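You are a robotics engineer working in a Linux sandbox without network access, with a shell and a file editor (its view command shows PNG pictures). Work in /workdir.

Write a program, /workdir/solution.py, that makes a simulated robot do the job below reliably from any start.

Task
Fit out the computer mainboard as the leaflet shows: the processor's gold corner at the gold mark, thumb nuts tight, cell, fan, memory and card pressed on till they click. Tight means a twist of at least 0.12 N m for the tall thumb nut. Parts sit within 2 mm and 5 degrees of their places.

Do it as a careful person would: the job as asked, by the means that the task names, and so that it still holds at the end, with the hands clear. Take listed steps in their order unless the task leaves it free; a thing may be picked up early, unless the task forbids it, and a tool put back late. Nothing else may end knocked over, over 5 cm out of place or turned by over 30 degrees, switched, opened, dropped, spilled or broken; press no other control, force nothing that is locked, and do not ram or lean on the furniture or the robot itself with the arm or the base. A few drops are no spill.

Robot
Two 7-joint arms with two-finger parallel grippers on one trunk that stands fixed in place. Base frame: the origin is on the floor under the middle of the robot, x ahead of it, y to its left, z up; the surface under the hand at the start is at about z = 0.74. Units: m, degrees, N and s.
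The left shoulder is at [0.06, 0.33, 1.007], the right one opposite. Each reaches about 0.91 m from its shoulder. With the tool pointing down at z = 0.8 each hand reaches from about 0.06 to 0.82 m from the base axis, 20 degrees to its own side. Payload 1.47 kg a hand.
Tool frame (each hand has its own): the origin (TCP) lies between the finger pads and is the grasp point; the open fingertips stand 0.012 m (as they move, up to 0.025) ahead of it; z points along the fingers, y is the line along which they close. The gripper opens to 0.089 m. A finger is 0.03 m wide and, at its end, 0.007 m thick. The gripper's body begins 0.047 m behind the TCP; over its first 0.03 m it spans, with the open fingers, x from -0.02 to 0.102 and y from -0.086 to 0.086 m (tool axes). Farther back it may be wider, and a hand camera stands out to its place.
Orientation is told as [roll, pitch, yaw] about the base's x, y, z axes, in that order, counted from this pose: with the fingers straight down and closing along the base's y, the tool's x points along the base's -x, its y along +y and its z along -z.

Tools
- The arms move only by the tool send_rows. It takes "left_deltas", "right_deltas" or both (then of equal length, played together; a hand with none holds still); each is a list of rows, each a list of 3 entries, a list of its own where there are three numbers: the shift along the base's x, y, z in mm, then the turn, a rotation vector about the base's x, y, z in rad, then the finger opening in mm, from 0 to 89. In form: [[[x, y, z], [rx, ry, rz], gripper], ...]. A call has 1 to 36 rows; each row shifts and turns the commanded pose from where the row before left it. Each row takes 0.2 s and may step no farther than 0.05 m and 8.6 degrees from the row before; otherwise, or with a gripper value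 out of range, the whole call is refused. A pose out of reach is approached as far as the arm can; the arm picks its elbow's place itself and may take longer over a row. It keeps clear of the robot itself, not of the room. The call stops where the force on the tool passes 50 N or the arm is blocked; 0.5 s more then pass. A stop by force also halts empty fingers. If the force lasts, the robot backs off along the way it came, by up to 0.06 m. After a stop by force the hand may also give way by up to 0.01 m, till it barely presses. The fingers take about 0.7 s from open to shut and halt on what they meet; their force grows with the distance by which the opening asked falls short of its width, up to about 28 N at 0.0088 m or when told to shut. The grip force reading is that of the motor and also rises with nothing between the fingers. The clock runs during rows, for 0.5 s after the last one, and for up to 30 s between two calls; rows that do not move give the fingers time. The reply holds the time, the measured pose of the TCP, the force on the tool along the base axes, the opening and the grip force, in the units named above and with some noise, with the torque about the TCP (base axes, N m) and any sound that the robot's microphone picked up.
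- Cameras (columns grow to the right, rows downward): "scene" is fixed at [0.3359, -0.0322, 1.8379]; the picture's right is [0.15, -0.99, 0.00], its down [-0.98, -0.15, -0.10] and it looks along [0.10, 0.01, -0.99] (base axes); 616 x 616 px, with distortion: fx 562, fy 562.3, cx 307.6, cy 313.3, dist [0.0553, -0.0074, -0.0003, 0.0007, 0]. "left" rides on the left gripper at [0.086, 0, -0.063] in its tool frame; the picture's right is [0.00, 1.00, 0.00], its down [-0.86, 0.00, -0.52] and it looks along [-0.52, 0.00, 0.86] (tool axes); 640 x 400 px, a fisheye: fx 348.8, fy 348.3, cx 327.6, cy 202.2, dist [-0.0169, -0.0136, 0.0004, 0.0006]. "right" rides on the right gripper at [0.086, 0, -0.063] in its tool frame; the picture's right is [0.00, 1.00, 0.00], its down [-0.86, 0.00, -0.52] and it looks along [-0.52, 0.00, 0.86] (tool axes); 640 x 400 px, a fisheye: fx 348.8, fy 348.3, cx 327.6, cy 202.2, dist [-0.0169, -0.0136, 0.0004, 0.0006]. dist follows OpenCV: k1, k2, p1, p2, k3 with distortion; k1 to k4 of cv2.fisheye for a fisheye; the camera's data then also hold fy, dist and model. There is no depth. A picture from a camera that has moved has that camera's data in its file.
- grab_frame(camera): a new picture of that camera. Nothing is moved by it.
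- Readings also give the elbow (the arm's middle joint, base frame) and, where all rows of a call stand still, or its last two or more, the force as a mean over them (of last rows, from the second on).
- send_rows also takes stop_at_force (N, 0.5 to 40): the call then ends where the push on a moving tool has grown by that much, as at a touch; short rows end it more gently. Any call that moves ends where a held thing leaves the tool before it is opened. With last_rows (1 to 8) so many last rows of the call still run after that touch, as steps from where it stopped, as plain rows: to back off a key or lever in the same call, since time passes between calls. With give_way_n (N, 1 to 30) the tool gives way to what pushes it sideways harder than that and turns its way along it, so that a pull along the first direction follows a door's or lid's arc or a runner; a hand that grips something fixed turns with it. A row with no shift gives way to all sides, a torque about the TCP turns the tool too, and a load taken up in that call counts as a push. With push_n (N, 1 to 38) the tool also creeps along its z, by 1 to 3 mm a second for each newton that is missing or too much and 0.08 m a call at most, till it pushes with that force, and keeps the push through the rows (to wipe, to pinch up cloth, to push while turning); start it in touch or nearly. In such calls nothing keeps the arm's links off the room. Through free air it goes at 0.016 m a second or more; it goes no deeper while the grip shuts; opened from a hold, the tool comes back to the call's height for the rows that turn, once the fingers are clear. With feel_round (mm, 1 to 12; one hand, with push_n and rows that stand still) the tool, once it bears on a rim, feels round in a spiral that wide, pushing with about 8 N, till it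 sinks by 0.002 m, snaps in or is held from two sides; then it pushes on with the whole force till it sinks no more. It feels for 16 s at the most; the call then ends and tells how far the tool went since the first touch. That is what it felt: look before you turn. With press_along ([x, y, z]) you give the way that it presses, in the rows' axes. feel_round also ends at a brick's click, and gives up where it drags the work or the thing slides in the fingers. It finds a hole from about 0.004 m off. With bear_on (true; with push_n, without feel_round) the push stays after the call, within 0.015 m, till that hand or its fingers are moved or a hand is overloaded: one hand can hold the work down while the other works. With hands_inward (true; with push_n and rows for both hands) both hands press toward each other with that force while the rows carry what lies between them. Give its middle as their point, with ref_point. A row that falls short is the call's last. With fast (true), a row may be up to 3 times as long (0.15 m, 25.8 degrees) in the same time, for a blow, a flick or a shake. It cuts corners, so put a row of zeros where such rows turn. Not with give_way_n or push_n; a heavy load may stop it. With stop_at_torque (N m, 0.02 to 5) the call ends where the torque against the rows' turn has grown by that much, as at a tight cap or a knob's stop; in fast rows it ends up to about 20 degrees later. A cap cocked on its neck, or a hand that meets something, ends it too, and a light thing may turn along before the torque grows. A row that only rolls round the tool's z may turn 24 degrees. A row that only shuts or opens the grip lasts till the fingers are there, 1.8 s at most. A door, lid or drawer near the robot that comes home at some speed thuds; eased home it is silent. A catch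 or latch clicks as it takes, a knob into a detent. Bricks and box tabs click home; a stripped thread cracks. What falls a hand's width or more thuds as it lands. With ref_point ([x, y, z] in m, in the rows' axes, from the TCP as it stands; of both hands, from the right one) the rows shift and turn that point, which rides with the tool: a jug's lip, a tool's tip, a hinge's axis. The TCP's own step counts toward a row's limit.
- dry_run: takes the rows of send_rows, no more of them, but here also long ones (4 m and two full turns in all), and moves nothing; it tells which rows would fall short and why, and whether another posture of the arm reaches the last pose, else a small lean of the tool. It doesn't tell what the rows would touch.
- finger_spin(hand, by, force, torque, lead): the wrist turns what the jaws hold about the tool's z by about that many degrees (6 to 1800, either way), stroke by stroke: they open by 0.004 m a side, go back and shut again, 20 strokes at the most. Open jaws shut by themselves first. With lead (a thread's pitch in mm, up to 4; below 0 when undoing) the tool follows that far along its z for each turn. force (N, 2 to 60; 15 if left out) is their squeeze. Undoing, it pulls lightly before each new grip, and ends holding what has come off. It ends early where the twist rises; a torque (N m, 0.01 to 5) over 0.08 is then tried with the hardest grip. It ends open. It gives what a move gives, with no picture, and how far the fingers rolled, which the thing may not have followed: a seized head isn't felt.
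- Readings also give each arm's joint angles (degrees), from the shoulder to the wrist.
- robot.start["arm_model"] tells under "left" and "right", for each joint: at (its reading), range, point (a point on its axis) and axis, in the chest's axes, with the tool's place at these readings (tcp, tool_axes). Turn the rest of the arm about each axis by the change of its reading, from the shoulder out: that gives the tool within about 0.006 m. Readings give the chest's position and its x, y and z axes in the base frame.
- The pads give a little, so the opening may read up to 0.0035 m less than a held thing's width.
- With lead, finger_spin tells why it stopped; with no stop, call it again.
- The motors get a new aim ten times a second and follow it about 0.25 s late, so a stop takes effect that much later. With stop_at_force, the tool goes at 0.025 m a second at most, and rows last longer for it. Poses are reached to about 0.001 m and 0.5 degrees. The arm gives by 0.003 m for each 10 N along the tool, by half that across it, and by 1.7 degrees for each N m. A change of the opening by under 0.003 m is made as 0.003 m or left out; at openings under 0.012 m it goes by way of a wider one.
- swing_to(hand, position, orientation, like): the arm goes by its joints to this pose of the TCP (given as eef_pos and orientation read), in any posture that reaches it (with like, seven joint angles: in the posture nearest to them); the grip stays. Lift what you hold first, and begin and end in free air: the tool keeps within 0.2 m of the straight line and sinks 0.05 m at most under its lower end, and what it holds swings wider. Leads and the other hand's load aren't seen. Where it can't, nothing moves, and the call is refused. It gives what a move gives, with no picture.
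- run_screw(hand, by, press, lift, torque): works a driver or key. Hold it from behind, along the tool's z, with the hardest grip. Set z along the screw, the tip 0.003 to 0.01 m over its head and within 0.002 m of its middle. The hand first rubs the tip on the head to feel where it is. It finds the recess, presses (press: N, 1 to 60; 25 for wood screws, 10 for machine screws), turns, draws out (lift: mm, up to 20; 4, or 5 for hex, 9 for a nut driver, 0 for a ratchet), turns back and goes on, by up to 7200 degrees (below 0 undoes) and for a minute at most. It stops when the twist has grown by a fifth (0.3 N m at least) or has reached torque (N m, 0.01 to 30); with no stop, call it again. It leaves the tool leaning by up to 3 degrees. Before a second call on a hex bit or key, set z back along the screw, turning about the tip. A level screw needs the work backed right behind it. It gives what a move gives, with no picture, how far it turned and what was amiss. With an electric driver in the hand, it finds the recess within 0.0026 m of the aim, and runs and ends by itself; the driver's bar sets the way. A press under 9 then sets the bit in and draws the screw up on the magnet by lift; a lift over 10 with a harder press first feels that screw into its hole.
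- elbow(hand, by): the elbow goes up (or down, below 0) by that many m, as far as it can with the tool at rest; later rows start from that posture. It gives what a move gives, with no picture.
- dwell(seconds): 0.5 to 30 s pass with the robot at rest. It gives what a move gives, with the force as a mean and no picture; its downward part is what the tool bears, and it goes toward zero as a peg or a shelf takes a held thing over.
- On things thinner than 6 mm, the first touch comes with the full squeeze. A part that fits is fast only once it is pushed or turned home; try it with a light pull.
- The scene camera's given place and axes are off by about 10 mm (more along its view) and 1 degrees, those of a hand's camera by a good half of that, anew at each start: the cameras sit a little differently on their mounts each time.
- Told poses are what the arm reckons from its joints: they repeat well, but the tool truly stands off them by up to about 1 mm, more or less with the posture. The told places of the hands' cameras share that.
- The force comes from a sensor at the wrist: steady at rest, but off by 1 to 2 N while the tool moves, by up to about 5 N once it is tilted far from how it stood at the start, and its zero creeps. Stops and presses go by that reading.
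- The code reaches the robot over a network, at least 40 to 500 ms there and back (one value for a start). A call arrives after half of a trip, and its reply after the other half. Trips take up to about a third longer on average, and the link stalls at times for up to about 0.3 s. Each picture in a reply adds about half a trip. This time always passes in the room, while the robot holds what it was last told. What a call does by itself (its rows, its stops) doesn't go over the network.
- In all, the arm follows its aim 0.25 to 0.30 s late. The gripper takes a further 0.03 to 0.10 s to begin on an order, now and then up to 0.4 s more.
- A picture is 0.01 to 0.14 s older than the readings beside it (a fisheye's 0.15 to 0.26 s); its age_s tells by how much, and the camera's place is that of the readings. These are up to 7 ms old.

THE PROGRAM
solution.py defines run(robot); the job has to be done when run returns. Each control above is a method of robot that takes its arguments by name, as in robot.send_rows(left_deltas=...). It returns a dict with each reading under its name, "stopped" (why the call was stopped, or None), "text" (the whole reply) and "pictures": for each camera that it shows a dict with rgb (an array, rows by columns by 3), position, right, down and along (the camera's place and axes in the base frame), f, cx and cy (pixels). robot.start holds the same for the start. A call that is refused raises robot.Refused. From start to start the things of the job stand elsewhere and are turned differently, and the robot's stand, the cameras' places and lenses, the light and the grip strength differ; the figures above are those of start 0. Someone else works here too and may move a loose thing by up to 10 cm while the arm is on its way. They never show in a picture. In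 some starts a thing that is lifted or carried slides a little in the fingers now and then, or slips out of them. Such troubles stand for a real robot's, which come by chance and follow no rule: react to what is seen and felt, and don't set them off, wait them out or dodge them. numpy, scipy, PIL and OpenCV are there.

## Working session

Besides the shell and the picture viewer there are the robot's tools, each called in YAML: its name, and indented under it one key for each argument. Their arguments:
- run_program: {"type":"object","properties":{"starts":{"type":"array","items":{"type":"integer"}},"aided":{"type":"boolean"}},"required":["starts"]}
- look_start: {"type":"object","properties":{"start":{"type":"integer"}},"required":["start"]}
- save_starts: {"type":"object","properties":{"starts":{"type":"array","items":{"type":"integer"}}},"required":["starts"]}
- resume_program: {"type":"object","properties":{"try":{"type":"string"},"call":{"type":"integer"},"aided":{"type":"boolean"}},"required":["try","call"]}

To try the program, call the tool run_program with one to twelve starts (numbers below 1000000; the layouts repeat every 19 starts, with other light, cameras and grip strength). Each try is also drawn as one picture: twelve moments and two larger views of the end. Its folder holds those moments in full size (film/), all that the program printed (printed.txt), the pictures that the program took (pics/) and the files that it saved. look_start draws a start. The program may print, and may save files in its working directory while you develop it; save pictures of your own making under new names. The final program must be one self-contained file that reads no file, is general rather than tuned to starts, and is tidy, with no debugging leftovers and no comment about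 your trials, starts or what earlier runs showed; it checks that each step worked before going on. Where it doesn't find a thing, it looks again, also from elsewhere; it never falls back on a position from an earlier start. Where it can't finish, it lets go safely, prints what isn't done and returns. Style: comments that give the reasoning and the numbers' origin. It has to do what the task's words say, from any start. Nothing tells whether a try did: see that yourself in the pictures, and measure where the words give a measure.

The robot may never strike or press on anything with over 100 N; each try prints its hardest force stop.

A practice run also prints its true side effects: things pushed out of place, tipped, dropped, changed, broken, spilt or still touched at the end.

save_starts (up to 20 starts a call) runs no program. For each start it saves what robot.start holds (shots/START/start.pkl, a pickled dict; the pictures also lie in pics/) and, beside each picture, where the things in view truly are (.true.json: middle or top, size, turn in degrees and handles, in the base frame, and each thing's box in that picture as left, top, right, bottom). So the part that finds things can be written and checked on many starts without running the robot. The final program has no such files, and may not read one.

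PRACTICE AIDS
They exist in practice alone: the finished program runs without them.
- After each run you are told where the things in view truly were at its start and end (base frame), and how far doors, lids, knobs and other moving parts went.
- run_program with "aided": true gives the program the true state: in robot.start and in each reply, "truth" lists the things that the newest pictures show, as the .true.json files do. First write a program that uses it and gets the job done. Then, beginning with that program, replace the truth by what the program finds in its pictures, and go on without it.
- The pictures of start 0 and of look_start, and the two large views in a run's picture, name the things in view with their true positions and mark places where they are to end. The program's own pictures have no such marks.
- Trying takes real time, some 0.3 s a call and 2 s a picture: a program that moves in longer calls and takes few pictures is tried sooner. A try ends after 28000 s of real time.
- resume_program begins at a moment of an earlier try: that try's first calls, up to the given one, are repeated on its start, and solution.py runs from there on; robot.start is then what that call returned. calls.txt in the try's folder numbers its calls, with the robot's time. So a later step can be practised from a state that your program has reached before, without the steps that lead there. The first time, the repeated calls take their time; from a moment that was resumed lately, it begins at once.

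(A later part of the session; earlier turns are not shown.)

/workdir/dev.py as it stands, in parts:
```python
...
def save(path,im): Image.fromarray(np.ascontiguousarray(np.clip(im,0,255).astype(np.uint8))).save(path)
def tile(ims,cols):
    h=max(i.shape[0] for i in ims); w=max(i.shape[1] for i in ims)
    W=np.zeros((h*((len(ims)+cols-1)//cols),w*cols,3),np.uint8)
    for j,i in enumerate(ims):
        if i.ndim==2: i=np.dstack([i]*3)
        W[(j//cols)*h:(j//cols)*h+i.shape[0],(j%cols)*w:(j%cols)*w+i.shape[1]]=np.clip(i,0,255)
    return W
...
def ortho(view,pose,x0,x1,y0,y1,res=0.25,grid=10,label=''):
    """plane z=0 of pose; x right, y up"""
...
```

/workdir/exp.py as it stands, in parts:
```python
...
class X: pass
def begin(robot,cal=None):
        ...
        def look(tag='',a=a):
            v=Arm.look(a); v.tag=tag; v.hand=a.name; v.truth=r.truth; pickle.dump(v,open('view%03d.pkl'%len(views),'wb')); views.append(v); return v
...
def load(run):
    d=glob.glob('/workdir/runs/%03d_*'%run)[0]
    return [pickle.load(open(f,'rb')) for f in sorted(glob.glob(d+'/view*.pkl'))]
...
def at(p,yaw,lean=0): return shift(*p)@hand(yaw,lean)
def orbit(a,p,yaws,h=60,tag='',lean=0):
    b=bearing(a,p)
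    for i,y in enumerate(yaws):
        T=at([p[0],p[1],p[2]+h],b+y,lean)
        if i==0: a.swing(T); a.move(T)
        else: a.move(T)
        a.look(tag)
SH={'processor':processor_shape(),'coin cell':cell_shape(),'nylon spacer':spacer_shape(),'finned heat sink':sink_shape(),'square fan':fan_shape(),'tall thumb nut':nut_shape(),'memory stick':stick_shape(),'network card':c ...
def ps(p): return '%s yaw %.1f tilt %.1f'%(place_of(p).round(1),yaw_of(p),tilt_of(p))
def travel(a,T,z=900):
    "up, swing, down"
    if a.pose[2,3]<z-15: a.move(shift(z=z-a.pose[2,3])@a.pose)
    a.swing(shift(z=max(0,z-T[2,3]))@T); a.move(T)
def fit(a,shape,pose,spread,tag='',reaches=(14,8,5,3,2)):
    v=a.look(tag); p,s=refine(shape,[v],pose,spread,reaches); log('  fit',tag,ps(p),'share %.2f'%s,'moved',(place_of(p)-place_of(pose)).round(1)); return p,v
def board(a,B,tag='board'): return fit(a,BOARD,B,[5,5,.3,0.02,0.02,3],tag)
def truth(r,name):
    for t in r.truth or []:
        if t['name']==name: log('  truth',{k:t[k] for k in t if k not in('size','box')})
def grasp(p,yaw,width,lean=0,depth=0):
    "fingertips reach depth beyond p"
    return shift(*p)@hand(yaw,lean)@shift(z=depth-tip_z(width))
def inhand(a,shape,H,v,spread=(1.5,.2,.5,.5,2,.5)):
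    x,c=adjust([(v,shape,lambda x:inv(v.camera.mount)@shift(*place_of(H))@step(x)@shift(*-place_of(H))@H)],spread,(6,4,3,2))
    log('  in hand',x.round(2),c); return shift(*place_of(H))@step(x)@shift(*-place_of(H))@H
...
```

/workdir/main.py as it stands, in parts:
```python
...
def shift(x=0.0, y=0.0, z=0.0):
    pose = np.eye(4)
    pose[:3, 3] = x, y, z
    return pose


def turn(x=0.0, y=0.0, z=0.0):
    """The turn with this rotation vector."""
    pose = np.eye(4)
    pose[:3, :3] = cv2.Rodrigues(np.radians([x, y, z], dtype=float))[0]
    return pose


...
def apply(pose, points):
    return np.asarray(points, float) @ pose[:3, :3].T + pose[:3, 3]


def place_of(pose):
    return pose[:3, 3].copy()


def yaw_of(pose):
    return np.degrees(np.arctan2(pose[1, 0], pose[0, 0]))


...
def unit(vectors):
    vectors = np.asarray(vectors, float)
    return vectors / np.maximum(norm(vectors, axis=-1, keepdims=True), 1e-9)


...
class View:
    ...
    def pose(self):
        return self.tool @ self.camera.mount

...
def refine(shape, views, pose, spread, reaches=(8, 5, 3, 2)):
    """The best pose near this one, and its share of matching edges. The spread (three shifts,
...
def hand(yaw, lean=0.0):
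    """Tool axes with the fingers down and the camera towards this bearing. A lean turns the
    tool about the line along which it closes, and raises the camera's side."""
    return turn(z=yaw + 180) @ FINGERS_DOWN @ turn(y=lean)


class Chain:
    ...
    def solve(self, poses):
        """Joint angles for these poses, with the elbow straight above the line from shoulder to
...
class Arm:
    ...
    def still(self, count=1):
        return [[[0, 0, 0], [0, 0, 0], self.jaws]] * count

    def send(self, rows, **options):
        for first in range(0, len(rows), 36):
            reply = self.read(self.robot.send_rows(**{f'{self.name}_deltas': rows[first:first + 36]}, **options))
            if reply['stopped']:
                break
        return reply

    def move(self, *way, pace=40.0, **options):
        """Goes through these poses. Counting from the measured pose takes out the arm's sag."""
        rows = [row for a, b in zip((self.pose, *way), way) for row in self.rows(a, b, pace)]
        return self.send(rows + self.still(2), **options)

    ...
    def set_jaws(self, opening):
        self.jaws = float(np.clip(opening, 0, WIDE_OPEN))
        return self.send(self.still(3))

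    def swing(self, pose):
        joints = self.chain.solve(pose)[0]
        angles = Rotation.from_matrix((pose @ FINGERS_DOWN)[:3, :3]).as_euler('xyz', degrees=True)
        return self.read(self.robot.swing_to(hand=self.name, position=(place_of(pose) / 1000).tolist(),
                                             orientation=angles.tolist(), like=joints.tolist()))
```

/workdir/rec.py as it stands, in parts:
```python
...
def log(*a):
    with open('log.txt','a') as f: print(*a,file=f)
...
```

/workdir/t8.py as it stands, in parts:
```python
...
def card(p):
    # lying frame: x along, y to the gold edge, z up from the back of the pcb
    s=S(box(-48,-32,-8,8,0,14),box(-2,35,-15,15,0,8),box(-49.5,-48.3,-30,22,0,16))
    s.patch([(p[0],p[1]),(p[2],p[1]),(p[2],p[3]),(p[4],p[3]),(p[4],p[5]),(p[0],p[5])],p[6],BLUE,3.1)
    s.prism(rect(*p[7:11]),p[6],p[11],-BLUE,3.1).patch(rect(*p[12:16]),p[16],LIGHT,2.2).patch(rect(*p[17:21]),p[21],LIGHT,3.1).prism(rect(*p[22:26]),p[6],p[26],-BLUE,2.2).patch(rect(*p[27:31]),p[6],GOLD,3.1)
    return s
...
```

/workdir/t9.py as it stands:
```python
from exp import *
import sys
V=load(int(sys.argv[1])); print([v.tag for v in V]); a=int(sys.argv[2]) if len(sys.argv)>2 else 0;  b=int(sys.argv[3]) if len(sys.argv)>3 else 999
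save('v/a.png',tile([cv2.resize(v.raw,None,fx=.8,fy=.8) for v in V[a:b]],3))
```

View /workdir/v/a.png

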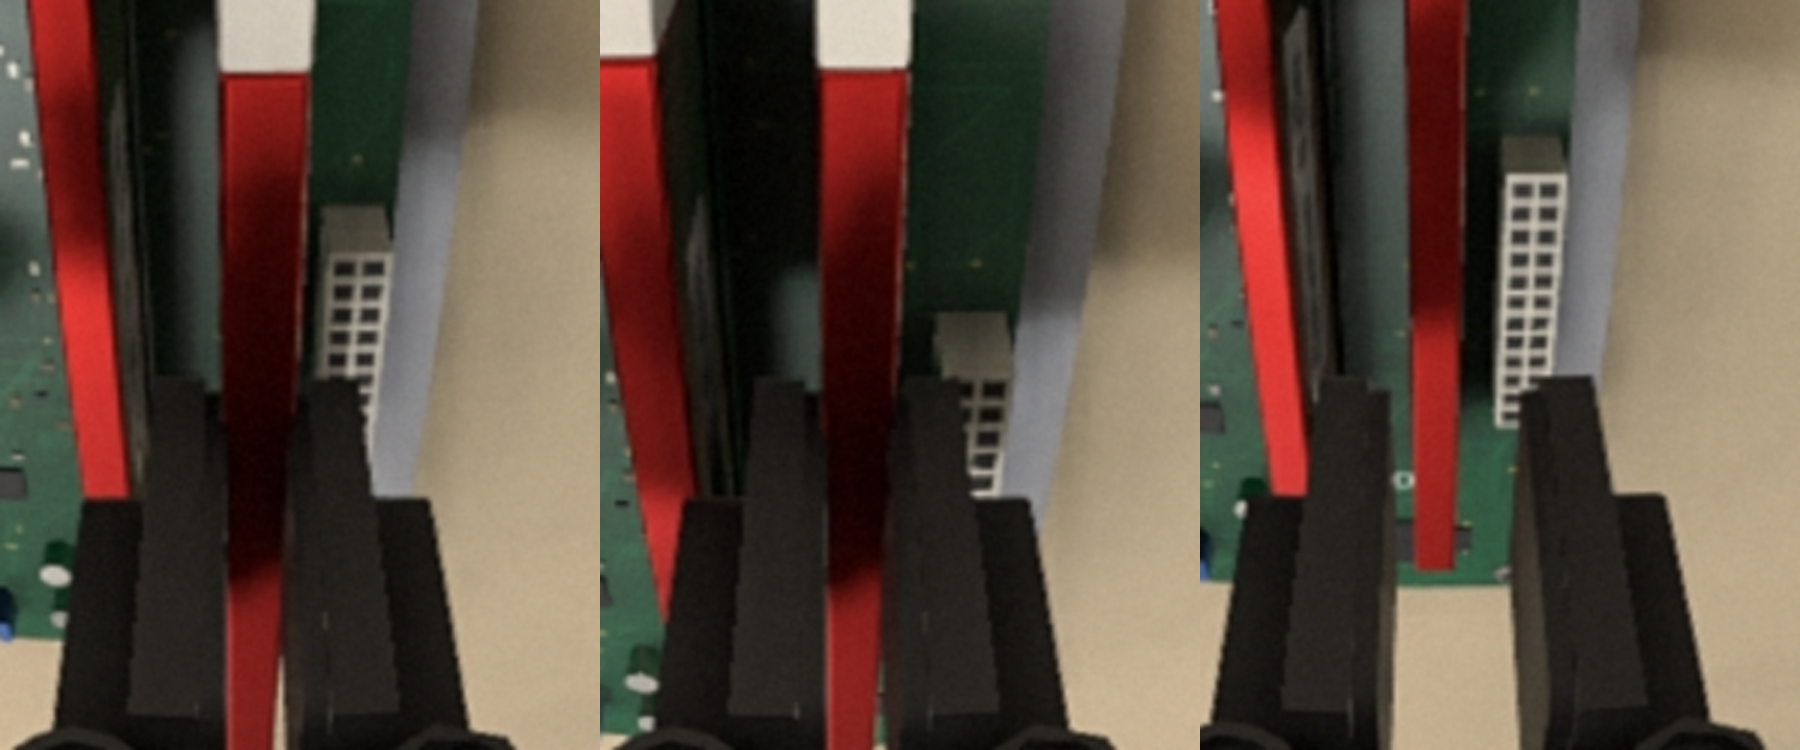

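```bash
cd /workdir; tail -2 runs/015_start0/calls.txt; cat > solution.py <<'EOF'
import sys; sys.path.insert(0,'/workdir')
from exp import *
def run(robot):
    r,L,R,V=begin(robot,'/workdir/cal0.pkl')
    B=shift(629.3,21,756.8)@turn(z=-88.1); R.jaws=32
    S=SH['network card']; P=pickle.load(open('/workdir/runs/015_start0/card.pkl','rb'))
    G=P@shift(-47.6,0.8+2,30.6)@turn(x=-90)@grasp([0,0,0],90,19.4); log(yaw_of(G))
    R.move(shift(z=30)@G); P,v=fit(R,S,P,[2,2,1,2,2,2],'card'); G=P@shift(-47.6,0.8+2,30.6)@turn(x=-90)@grasp([0,0,0],90,19.4)
    R.move(G,stop_at_force=5); R.set_jaws(8); H=inv(R.pose)@P
    R.move(shift(z=90)@R.pose); v=R.look('held'); H=inhand(R,S,H,v,(1.5,1,1,2,2,1))
    giver=shift(430,-10,900)@hand(-90,-45); log(R.chain.solve(giver)); travel(R,giver,900)
    v=R.look('held'); H=inhand(R,S,H,v,(1.5,1,1,2,2,1)); C=R.pose@H
    g=grasp([8.3,3.85,35],180,9.3); T=C@g; log(L.chain.solve(T),T.round(2))
    L.jaws=26; L.swing(T@shift(z=-70)); L.move(T@shift(z=-25)); C2,v=fit(L,S,C,[2,2,2,1,1,1],'hand-over',(8,5,3,2)); R.look('giver')
    L.move(C@g,stop_at_force=5); L.look('at'); R.look('giver'); L.set_jaws(0); R.look('giver'); R.set_jaws(32); H=inv(L.pose)@C
    R.move(R.pose@shift(z=-40)); v=R.look('left'); v=L.look('taken'); H2=inhand(L,S,H,v,(1.5,1,.5,1,2,1)); log(ps(H))
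    R.swing(at([450,-300,950],0))
    goal=shift(-22.5,CARD_SLOT,1)
    travel(L,shift(z=25)@B@goal@inv(H),900); B,v=board(L,B); H2=inhand(L,S,H,v,(1.5,1,.5,1,2,1))
    pickle.dump((B,H),open('state.pkl','wb'))
    R.jaws=80; R.swing(at([440,-60,880],-165,-20)); R.move(at([470,10,815],-170,-20)); R.look('side')
EOF
```

```text
376 686.3 s send_rows
377 686.7 s grab_frame
```

resume_program:
  try: "015_start0"
  call: 376
  aided: true

```text
start 0: the program ran to its end; ended at 734 s after 30 calls; force stops 0; side effects: mb card is still touched; picture: runs/016_start0/film.png
truly, at the start (base frame, m): computer mainboard middle [0.629, 0.021, 0.761], turned -88.0 degrees; processor middle [0.56, 0.205, 0.753], turned -90.0 degrees; finned heat sink middle [0.524, -0.182, 0.759], turned 176.0 degrees; nylon spacer middle [0.718, 0.228, 0.75], turned -31.0 degrees; nylon spacer middle [0.618, 0.328, 0.75], turned 126.0 degrees; nylon spacer middle [0.388, 0.355, 0.746], turned 30.0 degrees; nylon spacer middle [0.423, 0.043, 0.746], turned 33.0 degrees; coin cell middle [0.56, 0.29, 0.753], turned -90.0 degrees; tall thumb nut middle [0.711, 0.417, 0.747], turned -5.0 degrees; tall thumb nut middle [0.666, 0.306, 0.752], turned -138.0 degrees; tall thumb nut middle [0.664, 0.257, 0.752], turned -75.0 degrees; tall thumb nut middle [0.77, 0.211, 0.747], turned -8.0 degrees; square fan middle [0.394, -0.282, 0.747], turned 132.0 degrees; memory stick middle [0.679, -0.189, 0.761], turned -83.0 degrees; memory stick middle [0.684, -0.231, 0.761], turned -83.0 degrees; network card middle [0.636, -0.314, 0.752], turned -105.0 degrees
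truly, at the end (base frame, m): computer mainboard middle [0.63, 0.021, 0.761], turned -88.0 degrees; finned heat sink middle [0.661, 0.04, 0.783], turned 92.0 degrees; nylon spacer middle [0.698, 0.079, 0.762], turned 106.0 degrees; nylon spacer middle [0.624, 0.001, 0.762], turned 22.0 degrees; nylon spacer middle [0.622, 0.076, 0.762], turned 29.0 degrees; coin cell middle [0.586, 0.078, 0.759], turned -88.0 degrees; tall thumb nut middle [0.625, 0.001, 0.793], turned 107.0 degrees; tall thumb nut middle [0.664, 0.308, 0.751], turned 157.0 degrees; tall thumb nut middle [0.666, 0.257, 0.751], turned -10.0 degrees; tall thumb nut middle [0.77, 0.211, 0.747], turned -8.0 degrees; square fan middle [0.661, 0.04, 0.806], turned 92.0 degrees; memory stick middle [0.653, -0.031, 0.774], turned -88.0 degrees; memory stick middle [0.654, -0.051, 0.775], turned -88.0 degrees; network card middle [0.557, 0.049, 0.813], turned -88.0 degrees; peg rest middle [0.628, 0.26, 0.748], turned -90.0 degrees; mainboard leaflet middle [0.895, 0.027, 0.873], turned -90.0 degrees
```

```bash
cd /workdir; ./lg 16 | cut -c1-200; python t9.py 16
```

```text
-15.148677705431265
#1 R 4 [ 26.9  37.5 -25.3] 15deg g32.0  -> [646.6,-275.0,804.8] [-0.8,0.2,164.7] F [0.6,0.2,-0.5] T [-0.05,0.1,-0.01] o30.9 0.1  
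  fit card [ 663.9 -329.4  745.7] yaw -105.2 tilt 89.9 share 0.83 moved [ 0.  -0.   0.1]
#3 R 3 [  0.3  -0.7 -30.9] g32.0 {'F': 5} -> [647.3,-276.4,773.6] [-0.6,-0.2,164.8] F [0.6,0.0,-0.7] T [-0.02,0.1,-0.01] o30.9 0.1  
#4 R 3 [0 0 0] g8.0  -> [647.3,-276.3,773.7] [-0.6,-0.2,164.8] F [0.3,0.5,-0.5] T [-0.03,0.06,-0.01] o19.2 28.1  
#5 R 5 [ 0.  0. 90.] g8.0  -> [647.5,-276.7,863.9] [-0.6,-0.2,164.8] F [0.6,-0.1,-1.5] T [0.01,0.09,-0.01] o19.2 27.8  
  in hand [-0.1   0.29  0.02 -0.06  0.16 -0.03] [[185.   128.31]]
[[ 29.28   1.01   0.   136.64  70.3   40.92  63.77]]
#7 R 3 [ 0.   0.  36.1] g8.0  -> [646.9,-276.5,900.0] [-0.6,-0.2,164.8] F [0.6,0.1,-1.5] T [-0.02,0.09,-0.01] o19.2 28.2  
#8 R swing   -> [430.2,-10.1,900.3] [0.2,-45.0,89.6] F [1.1,-0.2,-1.2] T [0.07,0.11,0.1] o19.2 27.7  
#9 R 3 [-0.2  0.1 -0.3] g8.0  -> [430.0,-9.8,899.9] [-0.5,-45.1,90.7] F [0.8,-0.4,-1.1] T [0.08,0.07,0.07] o19.2 27.8  
  in hand [-0.07  0.12  0.15  0.12  0.03 -0.21] [[204.   138.21]]
[[ 32.04 -10.22   0.   148.39  73.05  38.45 -26.74]] [[  1.    -0.     0.01 373.59]
 [  0.01  -0.7   -0.71  28.  ]
 [  0.01   0.71  -0.7  903.72]
 [  0.     0.     0.     1.  ]]
#11 L swing   -> [372.7,77.7,953.2] [45.1,0.7,-179.5] F [-0.9,0.2,0.1] T [-0.03,-0.1,0.07] o24.0 0.0  
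#12 L 4 [  0.6 -32.  -31.9] g26.0  -> [373.1,45.6,920.8] [45.1,0.1,-179.5] F [-0.7,-0.1,0.5] T [0.04,-0.09,0.06] o26.7 0.0  
  fit hand-over [382.7 -10.8 858. ] yaw -179.6 tilt 43.0 share 0.50 moved [ 0.   0.8 -1. ]
#15 L 3 [  0.5 -17.6 -17.1] g26.0 {'F': 5} -> [374.1,27.9,904.1] [45.6,0.7,-179.6] F [-0.9,0.2,0.4] T [0.0,-0.1,0.07] o26.7 0.1  
#18 L 3 [0 0 0] g0.0  -> [374.1,28.0,903.9] [45.5,0.6,-179.6] F [-0.6,0.5,0.2] T [-0.12,-0.02,0.0] o8.7 27.8  
#20 R 3 [0 0 0] g32.0  -> [430.0,-9.9,900.2] [-0.5,-45.0,90.7] F [0.8,-0.5,-0.6] T [0.09,0.09,0.08] o32.1 0.1  
#21 R 4 [ -0.  -28.3  28.3] g32.0  -> [429.4,-38.2,928.0] [-0.1,-45.0,90.2] F [0.5,-0.2,-1.2] T [0.12,0.05,0.03] o32.1 0.1  
  in hand [-0.07  0.7   0.    0.22  0.06  0.2 ] [[94.   33.24]]
[ 7.8 -4.3 59.9] yaw 179.9 tilt 179.7
#24 R swing   -> [449.5,-301.0,950.1] [-0.1,-0.1,-179.9] F [0.4,-0.1,-0.8] T [-0.01,0.07,-0.01] o32.1 0.1  
#25 L swing   -> [554.8,33.0,900.5] [0.4,-0.1,-88.2] F [-0.4,-0.4,-0.7] T [0.06,-0.07,-0.01] o8.7 27.6  
#26 L 4 [  0.    0.2 -57.8] g0.0  -> [554.8,33.4,842.3] [0.1,0.0,-88.3] F [-0.6,0.0,-0.5] T [0.02,-0.09,-0.01] o8.7 27.8  
  fit board [629.3  20.8 756.8] yaw -88.1 tilt 0.0 share 0.34 moved [ 0.  -0.2 -0. ]
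  in hand [ 0.09  0.27  0.02  0.52 -0.11  0.27] [[96.   46.58]]
#28 R swing   -> [440.5,-59.5,880.1] [-0.2,-20.0,15.1] F [0.8,-0.5,-0.8] T [0.05,0.07,0.02] o32.1 0.1  
#29 R 5 [ 29.5  69.5 -65.1] 5deg g80.0  -> [469.2,9.6,814.7] [0.2,-20.1,10.0] F [0.9,-0.2,-0.7] T [0.01,0.09,0.0] o79.5 0.0  
['card', 'held', 'held', 'hand-over', 'giver', 'at', 'giver', 'giver', 'left', 'taken', 'board', 'side']
```

View /workdir/v/a.png

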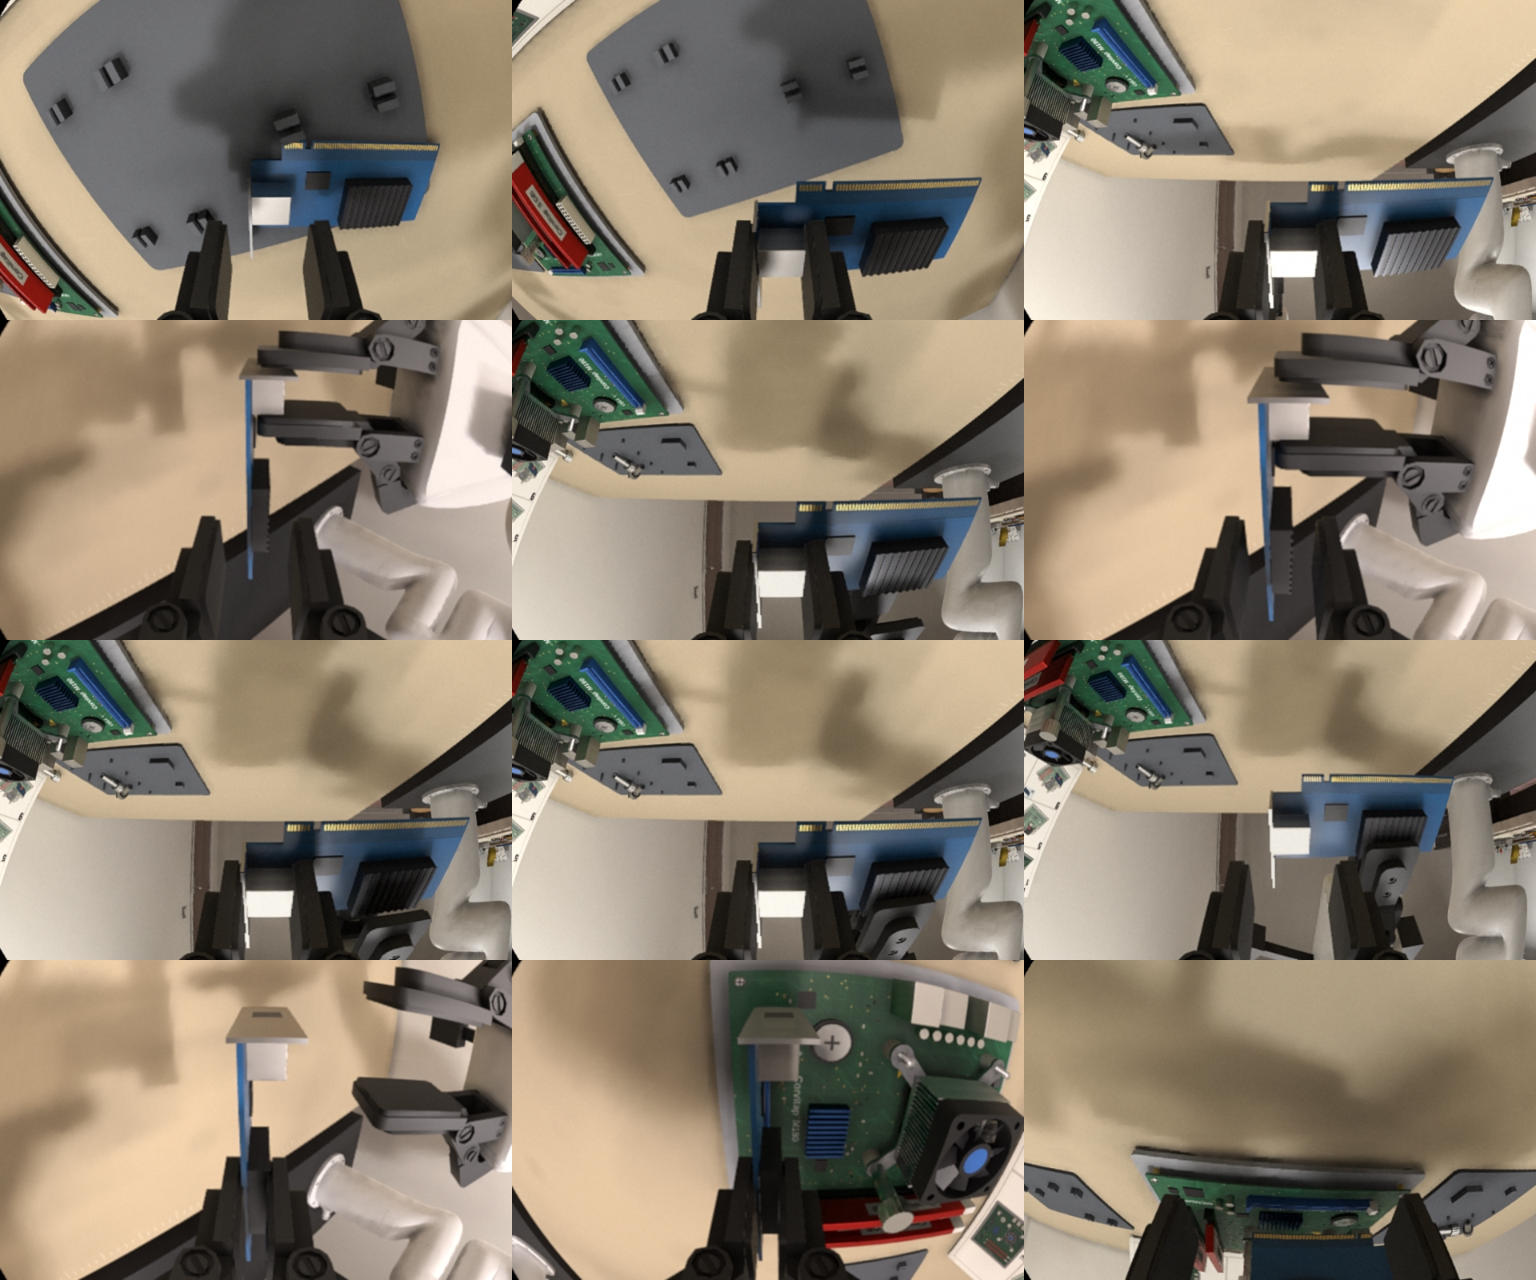

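```bash
cd /workdir; cat > t10.py <<'EOF'
from exp import *
V=load(16); 
giver=V[6].tool
ims=[]
for i,g in ((5,V[6].tool),(9,V[8].tool)):
    for x in (-15,):
        side=g@shift(x=x)@np.array([[0,0,-1,0],[0,1,0,0],[1,0,0,0],[0,0,0,1.]])
        ims.append(ortho(V[i],side,-80,35,-70,50,0.16,5,'x right= tool z, up = tool y'))
save('v/a.png',tile(ims,2))
EOF
python t10.py; tail -2 runs/016_start0/calls.txt
cat > solution.py <<'EOF'
import sys; sys.path.insert(0,'/workdir')
from exp import *
def press(a,goalf,limit=36,dz=3):
    F0=a.force.copy(); out=unit((place_of(a.pose)-a.chain.shoulder)*[1,1,0]); tot=np.zeros(3); p0=place_of(a.pose)
    for k in range(20):
        F=a.force-F0; dz=3 if F[2]>3 else 1.5
        d=np.array([0,0,-dz])+0.2*F*[1,1,0]-(0.2*dz*out if F[2]>2 else 0); tot+=d
        rep=a.send([[(d/2).tolist(),[0,0,0],a.jaws]]*2+a.still(1))
        log('   at',goalf())
        if 'heard' in rep['text'] or a.force[2]>limit: break
    back=place_of(a.pose)-(p0+tot)
    a.send([[(back/3).tolist(),[0,0,0],a.jaws]]*3+a.still(1))
    return rep
def run(robot):
    r,L,R,V=begin(robot,'/workdir/cal0.pkl')
    B,H=pickle.load(open('/workdir/runs/016_start0/state.pkl','rb')); L.jaws=0; R.jaws=80
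    S=SH['network card']; H=shift(y=.3)@H
    R.move(at([475,10,825],-170,-35))
    T=B@shift(-22.5,CARD_SLOT,11)@inv(H); L.move(shift(z=3)@T); L.move(T); L.look('over'); R.look('side')
    press(L,lambda:ps(inv(B)@L.pose@H))
    v=L.look('down'); R.look('side')
    L.set_jaws(16); L.move(shift(z=50)@L.pose); B,v=board(L,B); v2=R.look('side'); p,s=refine(S,[v,v2],B@shift(-22.5,CARD_SLOT,1),[1,1,2,1,1,2]); log('  card is',ps(inv(B)@p),s); truth(r,'network card')
    R.move(shift(z=80)@R.pose); R.swing(at([450,-300,950],0))
    orbit(L,apply(B,[-22,CARD_SLOT,30]),(-100,-45,45,100),70,'card')
EOF
```

```text
405 733.5 s send_rows
406 734.0 s grab_frame
```

View /workdir/v/a.png

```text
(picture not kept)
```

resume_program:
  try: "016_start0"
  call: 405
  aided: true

```text
start 0: the program ran to its end; ended at 786 s after 31 calls; force stops 0; side effects: none; picture: runs/017_start0/film.png
truly, at the start (base frame, m): computer mainboard middle [0.629, 0.021, 0.761], turned -88.0 degrees; processor middle [0.56, 0.205, 0.753], turned -90.0 degrees; finned heat sink middle [0.524, -0.182, 0.759], turned 176.0 degrees; nylon spacer middle [0.718, 0.228, 0.75], turned -31.0 degrees; nylon spacer middle [0.618, 0.328, 0.75], turned 126.0 degrees; nylon spacer middle [0.388, 0.355, 0.746], turned 30.0 degrees; nylon spacer middle [0.423, 0.043, 0.746], turned 33.0 degrees; coin cell middle [0.56, 0.29, 0.753], turned -90.0 degrees; tall thumb nut middle [0.711, 0.417, 0.747], turned -5.0 degrees; tall thumb nut middle [0.666, 0.306, 0.752], turned -138.0 degrees; tall thumb nut middle [0.664, 0.257, 0.752], turned -75.0 degrees; tall thumb nut middle [0.77, 0.211, 0.747], turned -8.0 degrees; square fan middle [0.394, -0.282, 0.747], turned 132.0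 degrees; memory stick middle [0.679, -0.189, 0.761], turned -83.0 degrees; memory stick middle [0.684, -0.231, 0.761], turned -83.0 degrees; network card middle [0.636, -0.314, 0.752], turned -105.0 degrees
truly, at the end (base frame, m): computer mainboard middle [0.63, 0.021, 0.761], turned -88.0 degrees; processor middle [0.661, 0.04, 0.762], turned -88.0 degrees; finned heat sink middle [0.661, 0.04, 0.783], turned 92.0 degrees; nylon spacer middle [0.698, 0.079, 0.762], turned 106.0 degrees; nylon spacer middle [0.624, 0.001, 0.762], turned 22.0 degrees; nylon spacer middle [0.622, 0.076, 0.762], turned 29.0 degrees; coin cell middle [0.586, 0.078, 0.759], turned -88.0 degrees; tall thumb nut middle [0.625, 0.001, 0.793], turned 107.0 degrees; tall thumb nut middle [0.664, 0.308, 0.751], turned 157.0 degrees; tall thumb nut middle [0.666, 0.257, 0.751], turned -10.0 degrees; tall thumb nut middle [0.77, 0.211, 0.747], turned -8.0 degrees; square fan middle [0.661, 0.04, 0.806], turned 92.0 degrees; memory stick middle [0.653, -0.031, 0.774], turned -88.0 degrees; memory stick middle [0.654, -0.051, 0.775], turned -88.0 degrees; network card middle [0.557, 0.048, 0.789], turned -88.0 degrees; peg rest middle [0.628, 0.26, 0.748], turned -90.0 degrees
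```

```bash
cd /workdir; ./lg 17 | paste -sd'\n' | sed -e ':a;N;$!ba;s/\n   at/ at/g' | sed 's/g0.0  -> \[[^]]*\] \[[^]]*\]//' | cut -c1-200; python t9.py 17; cp v/a.png v/b.png
```

```text
#1 R 4 [ 5.4  0.5 10.8] 15deg g80.0  -> [474.8,10.3,826.0] [0.0,-35.0,10.0] F [0.6,-0.5,-0.9] T [0.05,0.0,0.04] o79.5 0.1  
#2 L 3 [ -0.4  -0.3 -11.5]  F [-0.4,0.3,-0.7] T [-0.04,-0.06,-0.02] o8.7 28.1  
#3 L 3 [ 0.1 -0.4 -3. ]  F [-0.7,0.0,-0.8] T [0.0,-0.09,-0.01] o8.7 28.0  
#6 L 3 [ 0.   0.  -1.5]  F [-0.7,0.1,-0.8] T [-0.01,-0.09,-0.02] o8.7 27.9   at [-21.6 -77.7   9.4] yaw 0.0 tilt 0.6
#7 L 3 [ 0.   0.  -1.5]  F [-0.4,0.1,-0.7] T [-0.02,-0.06,-0.02] o8.7 27.8   at [-21.8 -77.8   8.1] yaw 0.0 tilt 0.5
#8 L 3 [ 0.1  0.  -1.5]  F [-0.4,-0.1,-1.0] T [0.01,-0.06,-0.01] o8.7 27.4   at [-21.4 -77.8   6.6] yaw 0.0 tilt 0.6
#9 L 3 [ 0.1 -0.  -1.5]  F [-0.9,-0.1,-0.5] T [0.03,-0.08,-0.01] o8.7 28.1   at [-21.8 -77.9   4.2] yaw 0.0 tilt 0.5
#10 L 3 [-0.  -0.  -1.5]  F [-0.9,0.1,-0.8] T [-0.03,-0.08,-0.01] o8.7 28.0   at [-21.4 -77.8   3. ] yaw 0.1 tilt 0.6
#11 L 3 [-0.   0.  -1.5]  F [-1.0,-0.1,1.5] T [0.07,-0.03,0.01] o8.7 27.6   at [-21.7 -77.8   2.3] yaw 0.1 tilt 0.4
#12 L 3 [-0.3  0.1 -1.5]  F [-1.1,0.1,3.3] T [0.11,0.02,0.02] o8.7 28.0   at [-21.7 -77.8   2. ] yaw 0.1 tilt 0.4
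#13 L 3 [-0.6  0.3 -3. ]  F [1.1,-2.4,4.7] T [0.48,0.06,-0.01] o8.7 27.9 ['heard: snap']  at [-21.6 -77.9   0.7] yaw 0.0 tilt 0.5
#14 L 4 [ 0.8 -1.   3.1]  F [0.2,-2.1,2.0] T [0.33,-0.01,0.04] o8.7 27.8  
#17 L 3 [0 0 0] g16.0  -> [554.3,31.8,817.4] [0.6,0.3,-88.1] F [-0.3,0.0,-0.3] T [0.01,-0.05,-0.02] o15.6 0.0  
#18 L 4 [ 0.  0. 50.] g16.0  -> [554.6,32.5,866.9] [0.7,-0.2,-88.1] F [-0.2,-0.2,-0.4] T [0.05,-0.03,-0.03] o15.9 0.0  
  fit board [629.5  20.8 756.8] yaw -88.2 tilt 0.0 share 0.42 moved [0.2 0.  0. ]
  card is [-22.4 -78.7   0.6] yaw 0.1 tilt 0.7 0.5846559071040129
  truth {'name': 'network card','centre': [0.557,0.048,0.789],'yaw': -88.0,'tilt': 0,'foot_top_z': [0.758,0.82]}
#21 R 4 [ 0.  0. 80.] g80.0  -> [474.8,9.7,905.8] [-0.1,-34.9,10.0] F [0.9,-0.2,-1.5] T [0.01,-0.01,0.01] o79.5 0.1  
#22 R swing   -> [450.3,-300.3,949.6] [-0.1,0.0,179.7] F [0.7,0.0,-1.3] T [-0.02,0.1,-0.01] o79.5 0.1  
#23 L swing   -> [550.7,40.7,856.8] [-0.1,0.1,49.6] F [-0.7,0.1,-0.4] T [0.01,-0.1,-0.02] o15.9 0.1  
#24 L 3 [ 0.2 -0.4 -0. ] g16.0  -> [550.9,39.2,857.1] [0.2,-0.3,49.1] F [-0.4,0.3,-0.4] T [-0.02,-0.05,-0.02] o15.9 0.0  
#26 L 9 [-0.   1.1 -0.3] 55deg g16.0  -> [551.0,40.9,856.9] [0.1,0.1,104.4] F [-0.3,0.2,-0.2] T [-0.01,-0.03,-0.01] o15.9 0.0  
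#28 L 14 [-0.1 -0.6 -0.1] 90deg g16.0  -> [551.0,41.2,856.9] [-0.1,0.2,-165.4] F [-0.3,0.2,-0.2] T [-0.01,-0.05,-0.01] o15.9 0.0  
#30 L 9 [-0.1 -0.9 -0.1] 55deg g16.0  -> [551.2,40.7,856.9] [-0.1,-0.2,-110.7] F [-0.4,0.0,-0.3] T [0.0,-0.04,-0.02] o15.9 0.0  
['over', 'side', 'down', 'side', 'board', 'side', 'card', 'card', 'card', 'card']
```

View /workdir/v/b.png

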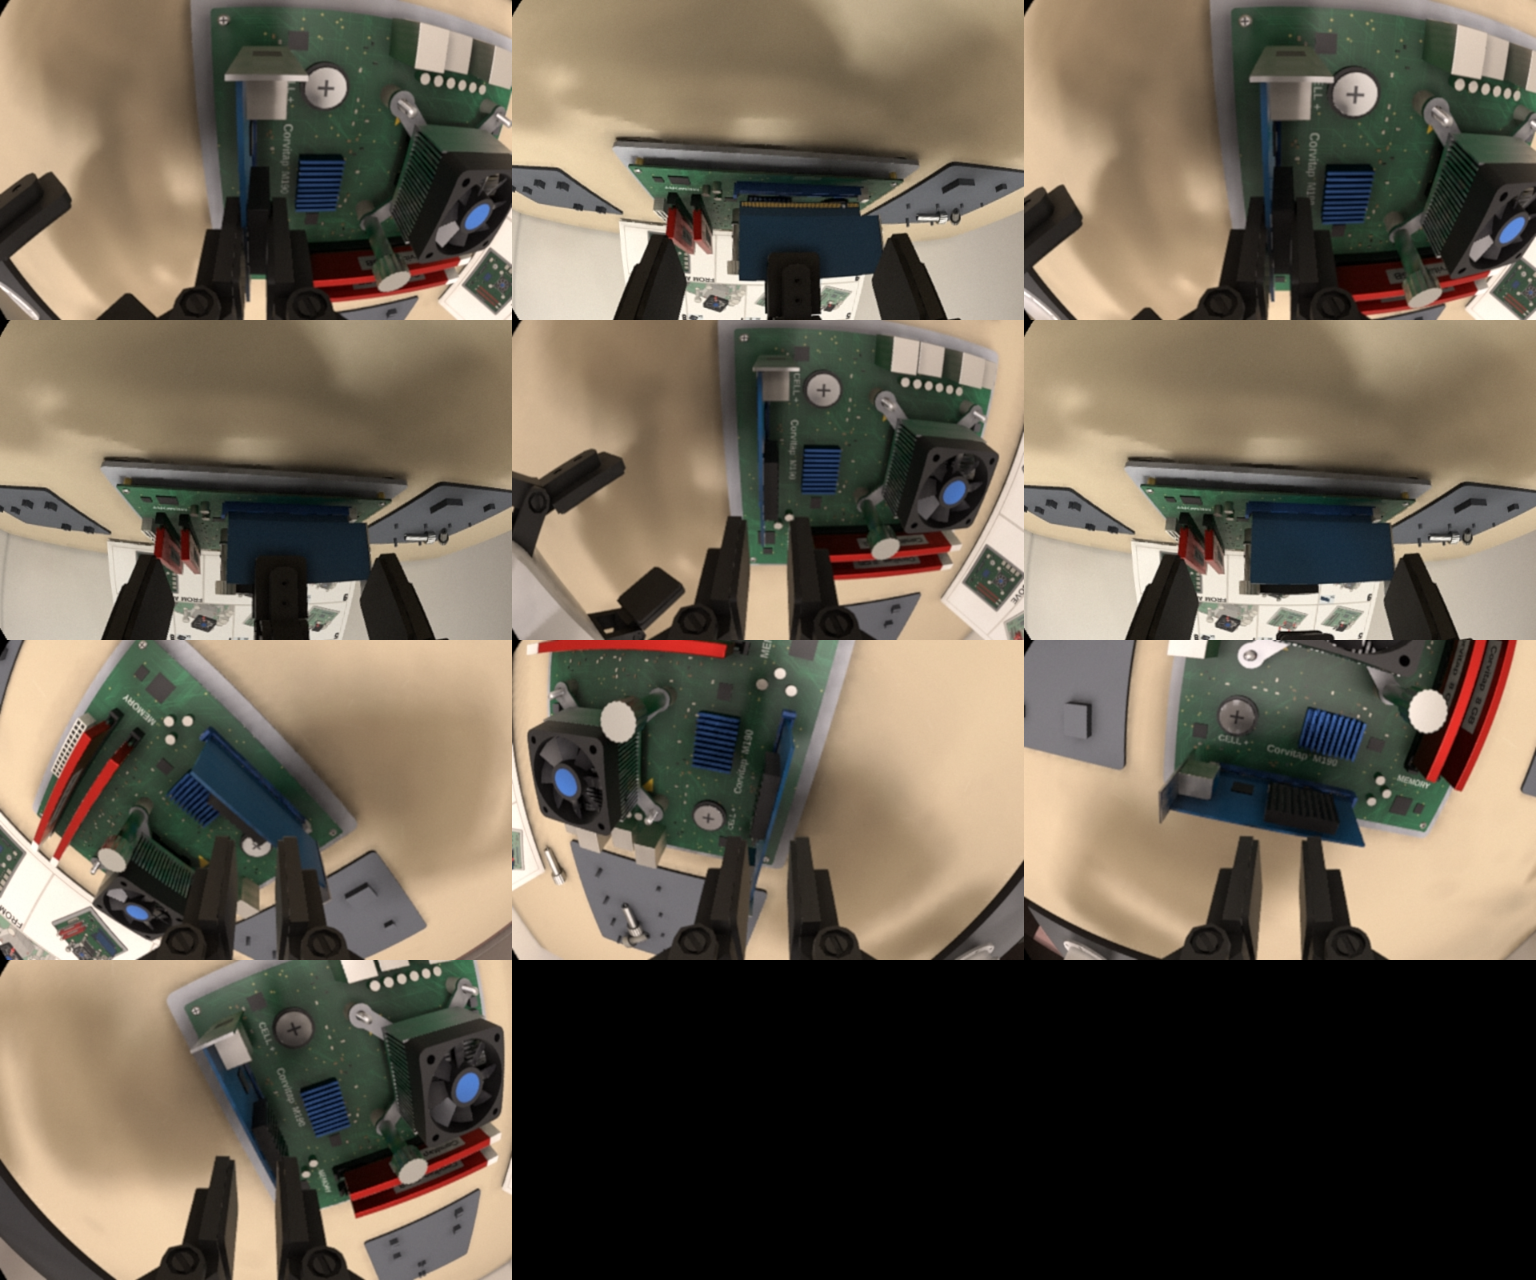

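```bash
cd /workdir; cat geo.py | head -40; ls shots/0 shots/0/pics; cat > t10.py <<'EOF'
from dev import *
ims=[]
for s in range(19):
    st=pickle.load(open(f'shots/{s}/start.pkl','rb')); im=st['pictures']['scene']['rgb'][40:440].copy(); cv2.putText(im,str(s),(5,20),0,.7,(255,0,0),2); ims.append(cv2.resize(im,None,fx=.78,fy=.78,interpolation=cv2.INTER_AREA))
save('v/a.png',tile(ims,4)); print({k:(v if k!='rgb' else v.shape) for k,v in st['pictures']['scene'].items()})
EOF
python t10.py
```

```text
import numpy as np, cv2, json, pickle
from PIL import Image
from scipy.spatial.transform import Rotation as Rot
class Cam:
    def __init__(s,d,rgb=None):
        s.p=np.array(d['position'],float)
        M=np.array([d['right'],d['down'],d['along']],float).T
        u,_,vt=np.linalg.svd(M); s.R=u@vt
        s.f=np.array([d['f'],d.get('fy',d['f'])]); s.c=np.array([d['cx'],d['cy']]); s.k=np.array(d['dist'],float); s.model=d['model']
        s.rgb=d.get('rgb') if rgb is None else rgb
    def project(s,P):
        P=np.asarray(P,float); q=(P-s.p)@s.R
        if s.model=='fisheye':
            r=np.hypot(q[...,0],q[...,1]); th=np.arctan2(r,q[...,2]); t2=th*th; k=s.k
            d=th*(1+t2*(k[0]+t2*(k[1]+t2*(k[2]+t2*k[3]))))/np.maximum(r,1e-12)
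            uv=q[...,:2]*d[...,None]*s.f+s.c
            uv[th>1.35]=-1e4
            return uv
        z=np.maximum(q[...,2],1e-6); x=q[...,0]/z; y=q[...,1]/z; r2=x*x+y*y; k=s.k
        g=1+r2*(k[0]+r2*(k[1]+r2*k[4]))
        uv=np.stack([x*g+2*k[2]*x*y+k[3]*(r2+2*x*x), y*g+k[2]*(r2+2*y*y)+2*k[3]*x*y],-1)*s.f+s.c
        uv[(r2>1.5)]=-1e4
        return uv
    def ray(s,uv):
        uv=np.asarray(uv,float); m=(uv-s.c)/s.f
        if s.model=='fisheye':
            rd=np.linalg.norm(m,axis=-1); th=rd.copy(); k=s.k
            for _ in range(12):
                t2=th*th; th=rd/(1+t2*(k[0]+t2*(k[1]+t2*(k[2]+t2*k[3]))))
            q=np.concatenate([m*(np.sin(th)/np.maximum(rd,1e-12))[...,None],np.cos(th)[...,None]],-1)
        else:
            K=np.array([[s.f[0],0,s.c[0]],[0,s.f[1],s.c[1]],[0,0,1]])
            m=cv2.undistortPoints(uv.reshape(-1,1,2),K,s.k).reshape(uv.shape)
            q=np.concatenate([m,np.ones(m.shape[:-1]+(1,))],-1); q/=np.linalg.norm(q,axis=-1,keepdims=True)
        return q@s.R.T
    def onz(s,uv,z):
        d=s.ray(uv); return s.p+d*((z-s.p[2])/d[...,2])[...,None]
    def ortho(s,o,ex,ey,w,h,res):
        u,v=np.meshgrid(np.arange(w)*res,np.arange(h)*res)
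        P=np.asarray(o)+u[...,None]*np.asarray(ex)+v[...,None]*np.asarray(ey)
shots/0:
pics
start.pkl

shots/0/pics:
000_left.json
000_left.png
000_left.true.json
000_right.json
000_right.png
000_right.true.json
000_scene.json
000_scene.png
000_scene.true.json
{'position': array([0.33, 0.24, 1.87]), 'right': array([-0.86, -0.51,  0.  ]), 'down': array([-0.5 ,  0.85, -0.2 ]), 'along': array([ 0.1 , -0.17, -0.98]), 'f': 511.3, 'cx': 307.6, 'cy': 313.3, 'fy': 511.6, 'dist': array([ 0.06, -0.01, -0.  ,  0.  ,  0.  ]), 'model': 'radial', 'age_s': 0.045, 'rgb': (616, 616, 3)}
```

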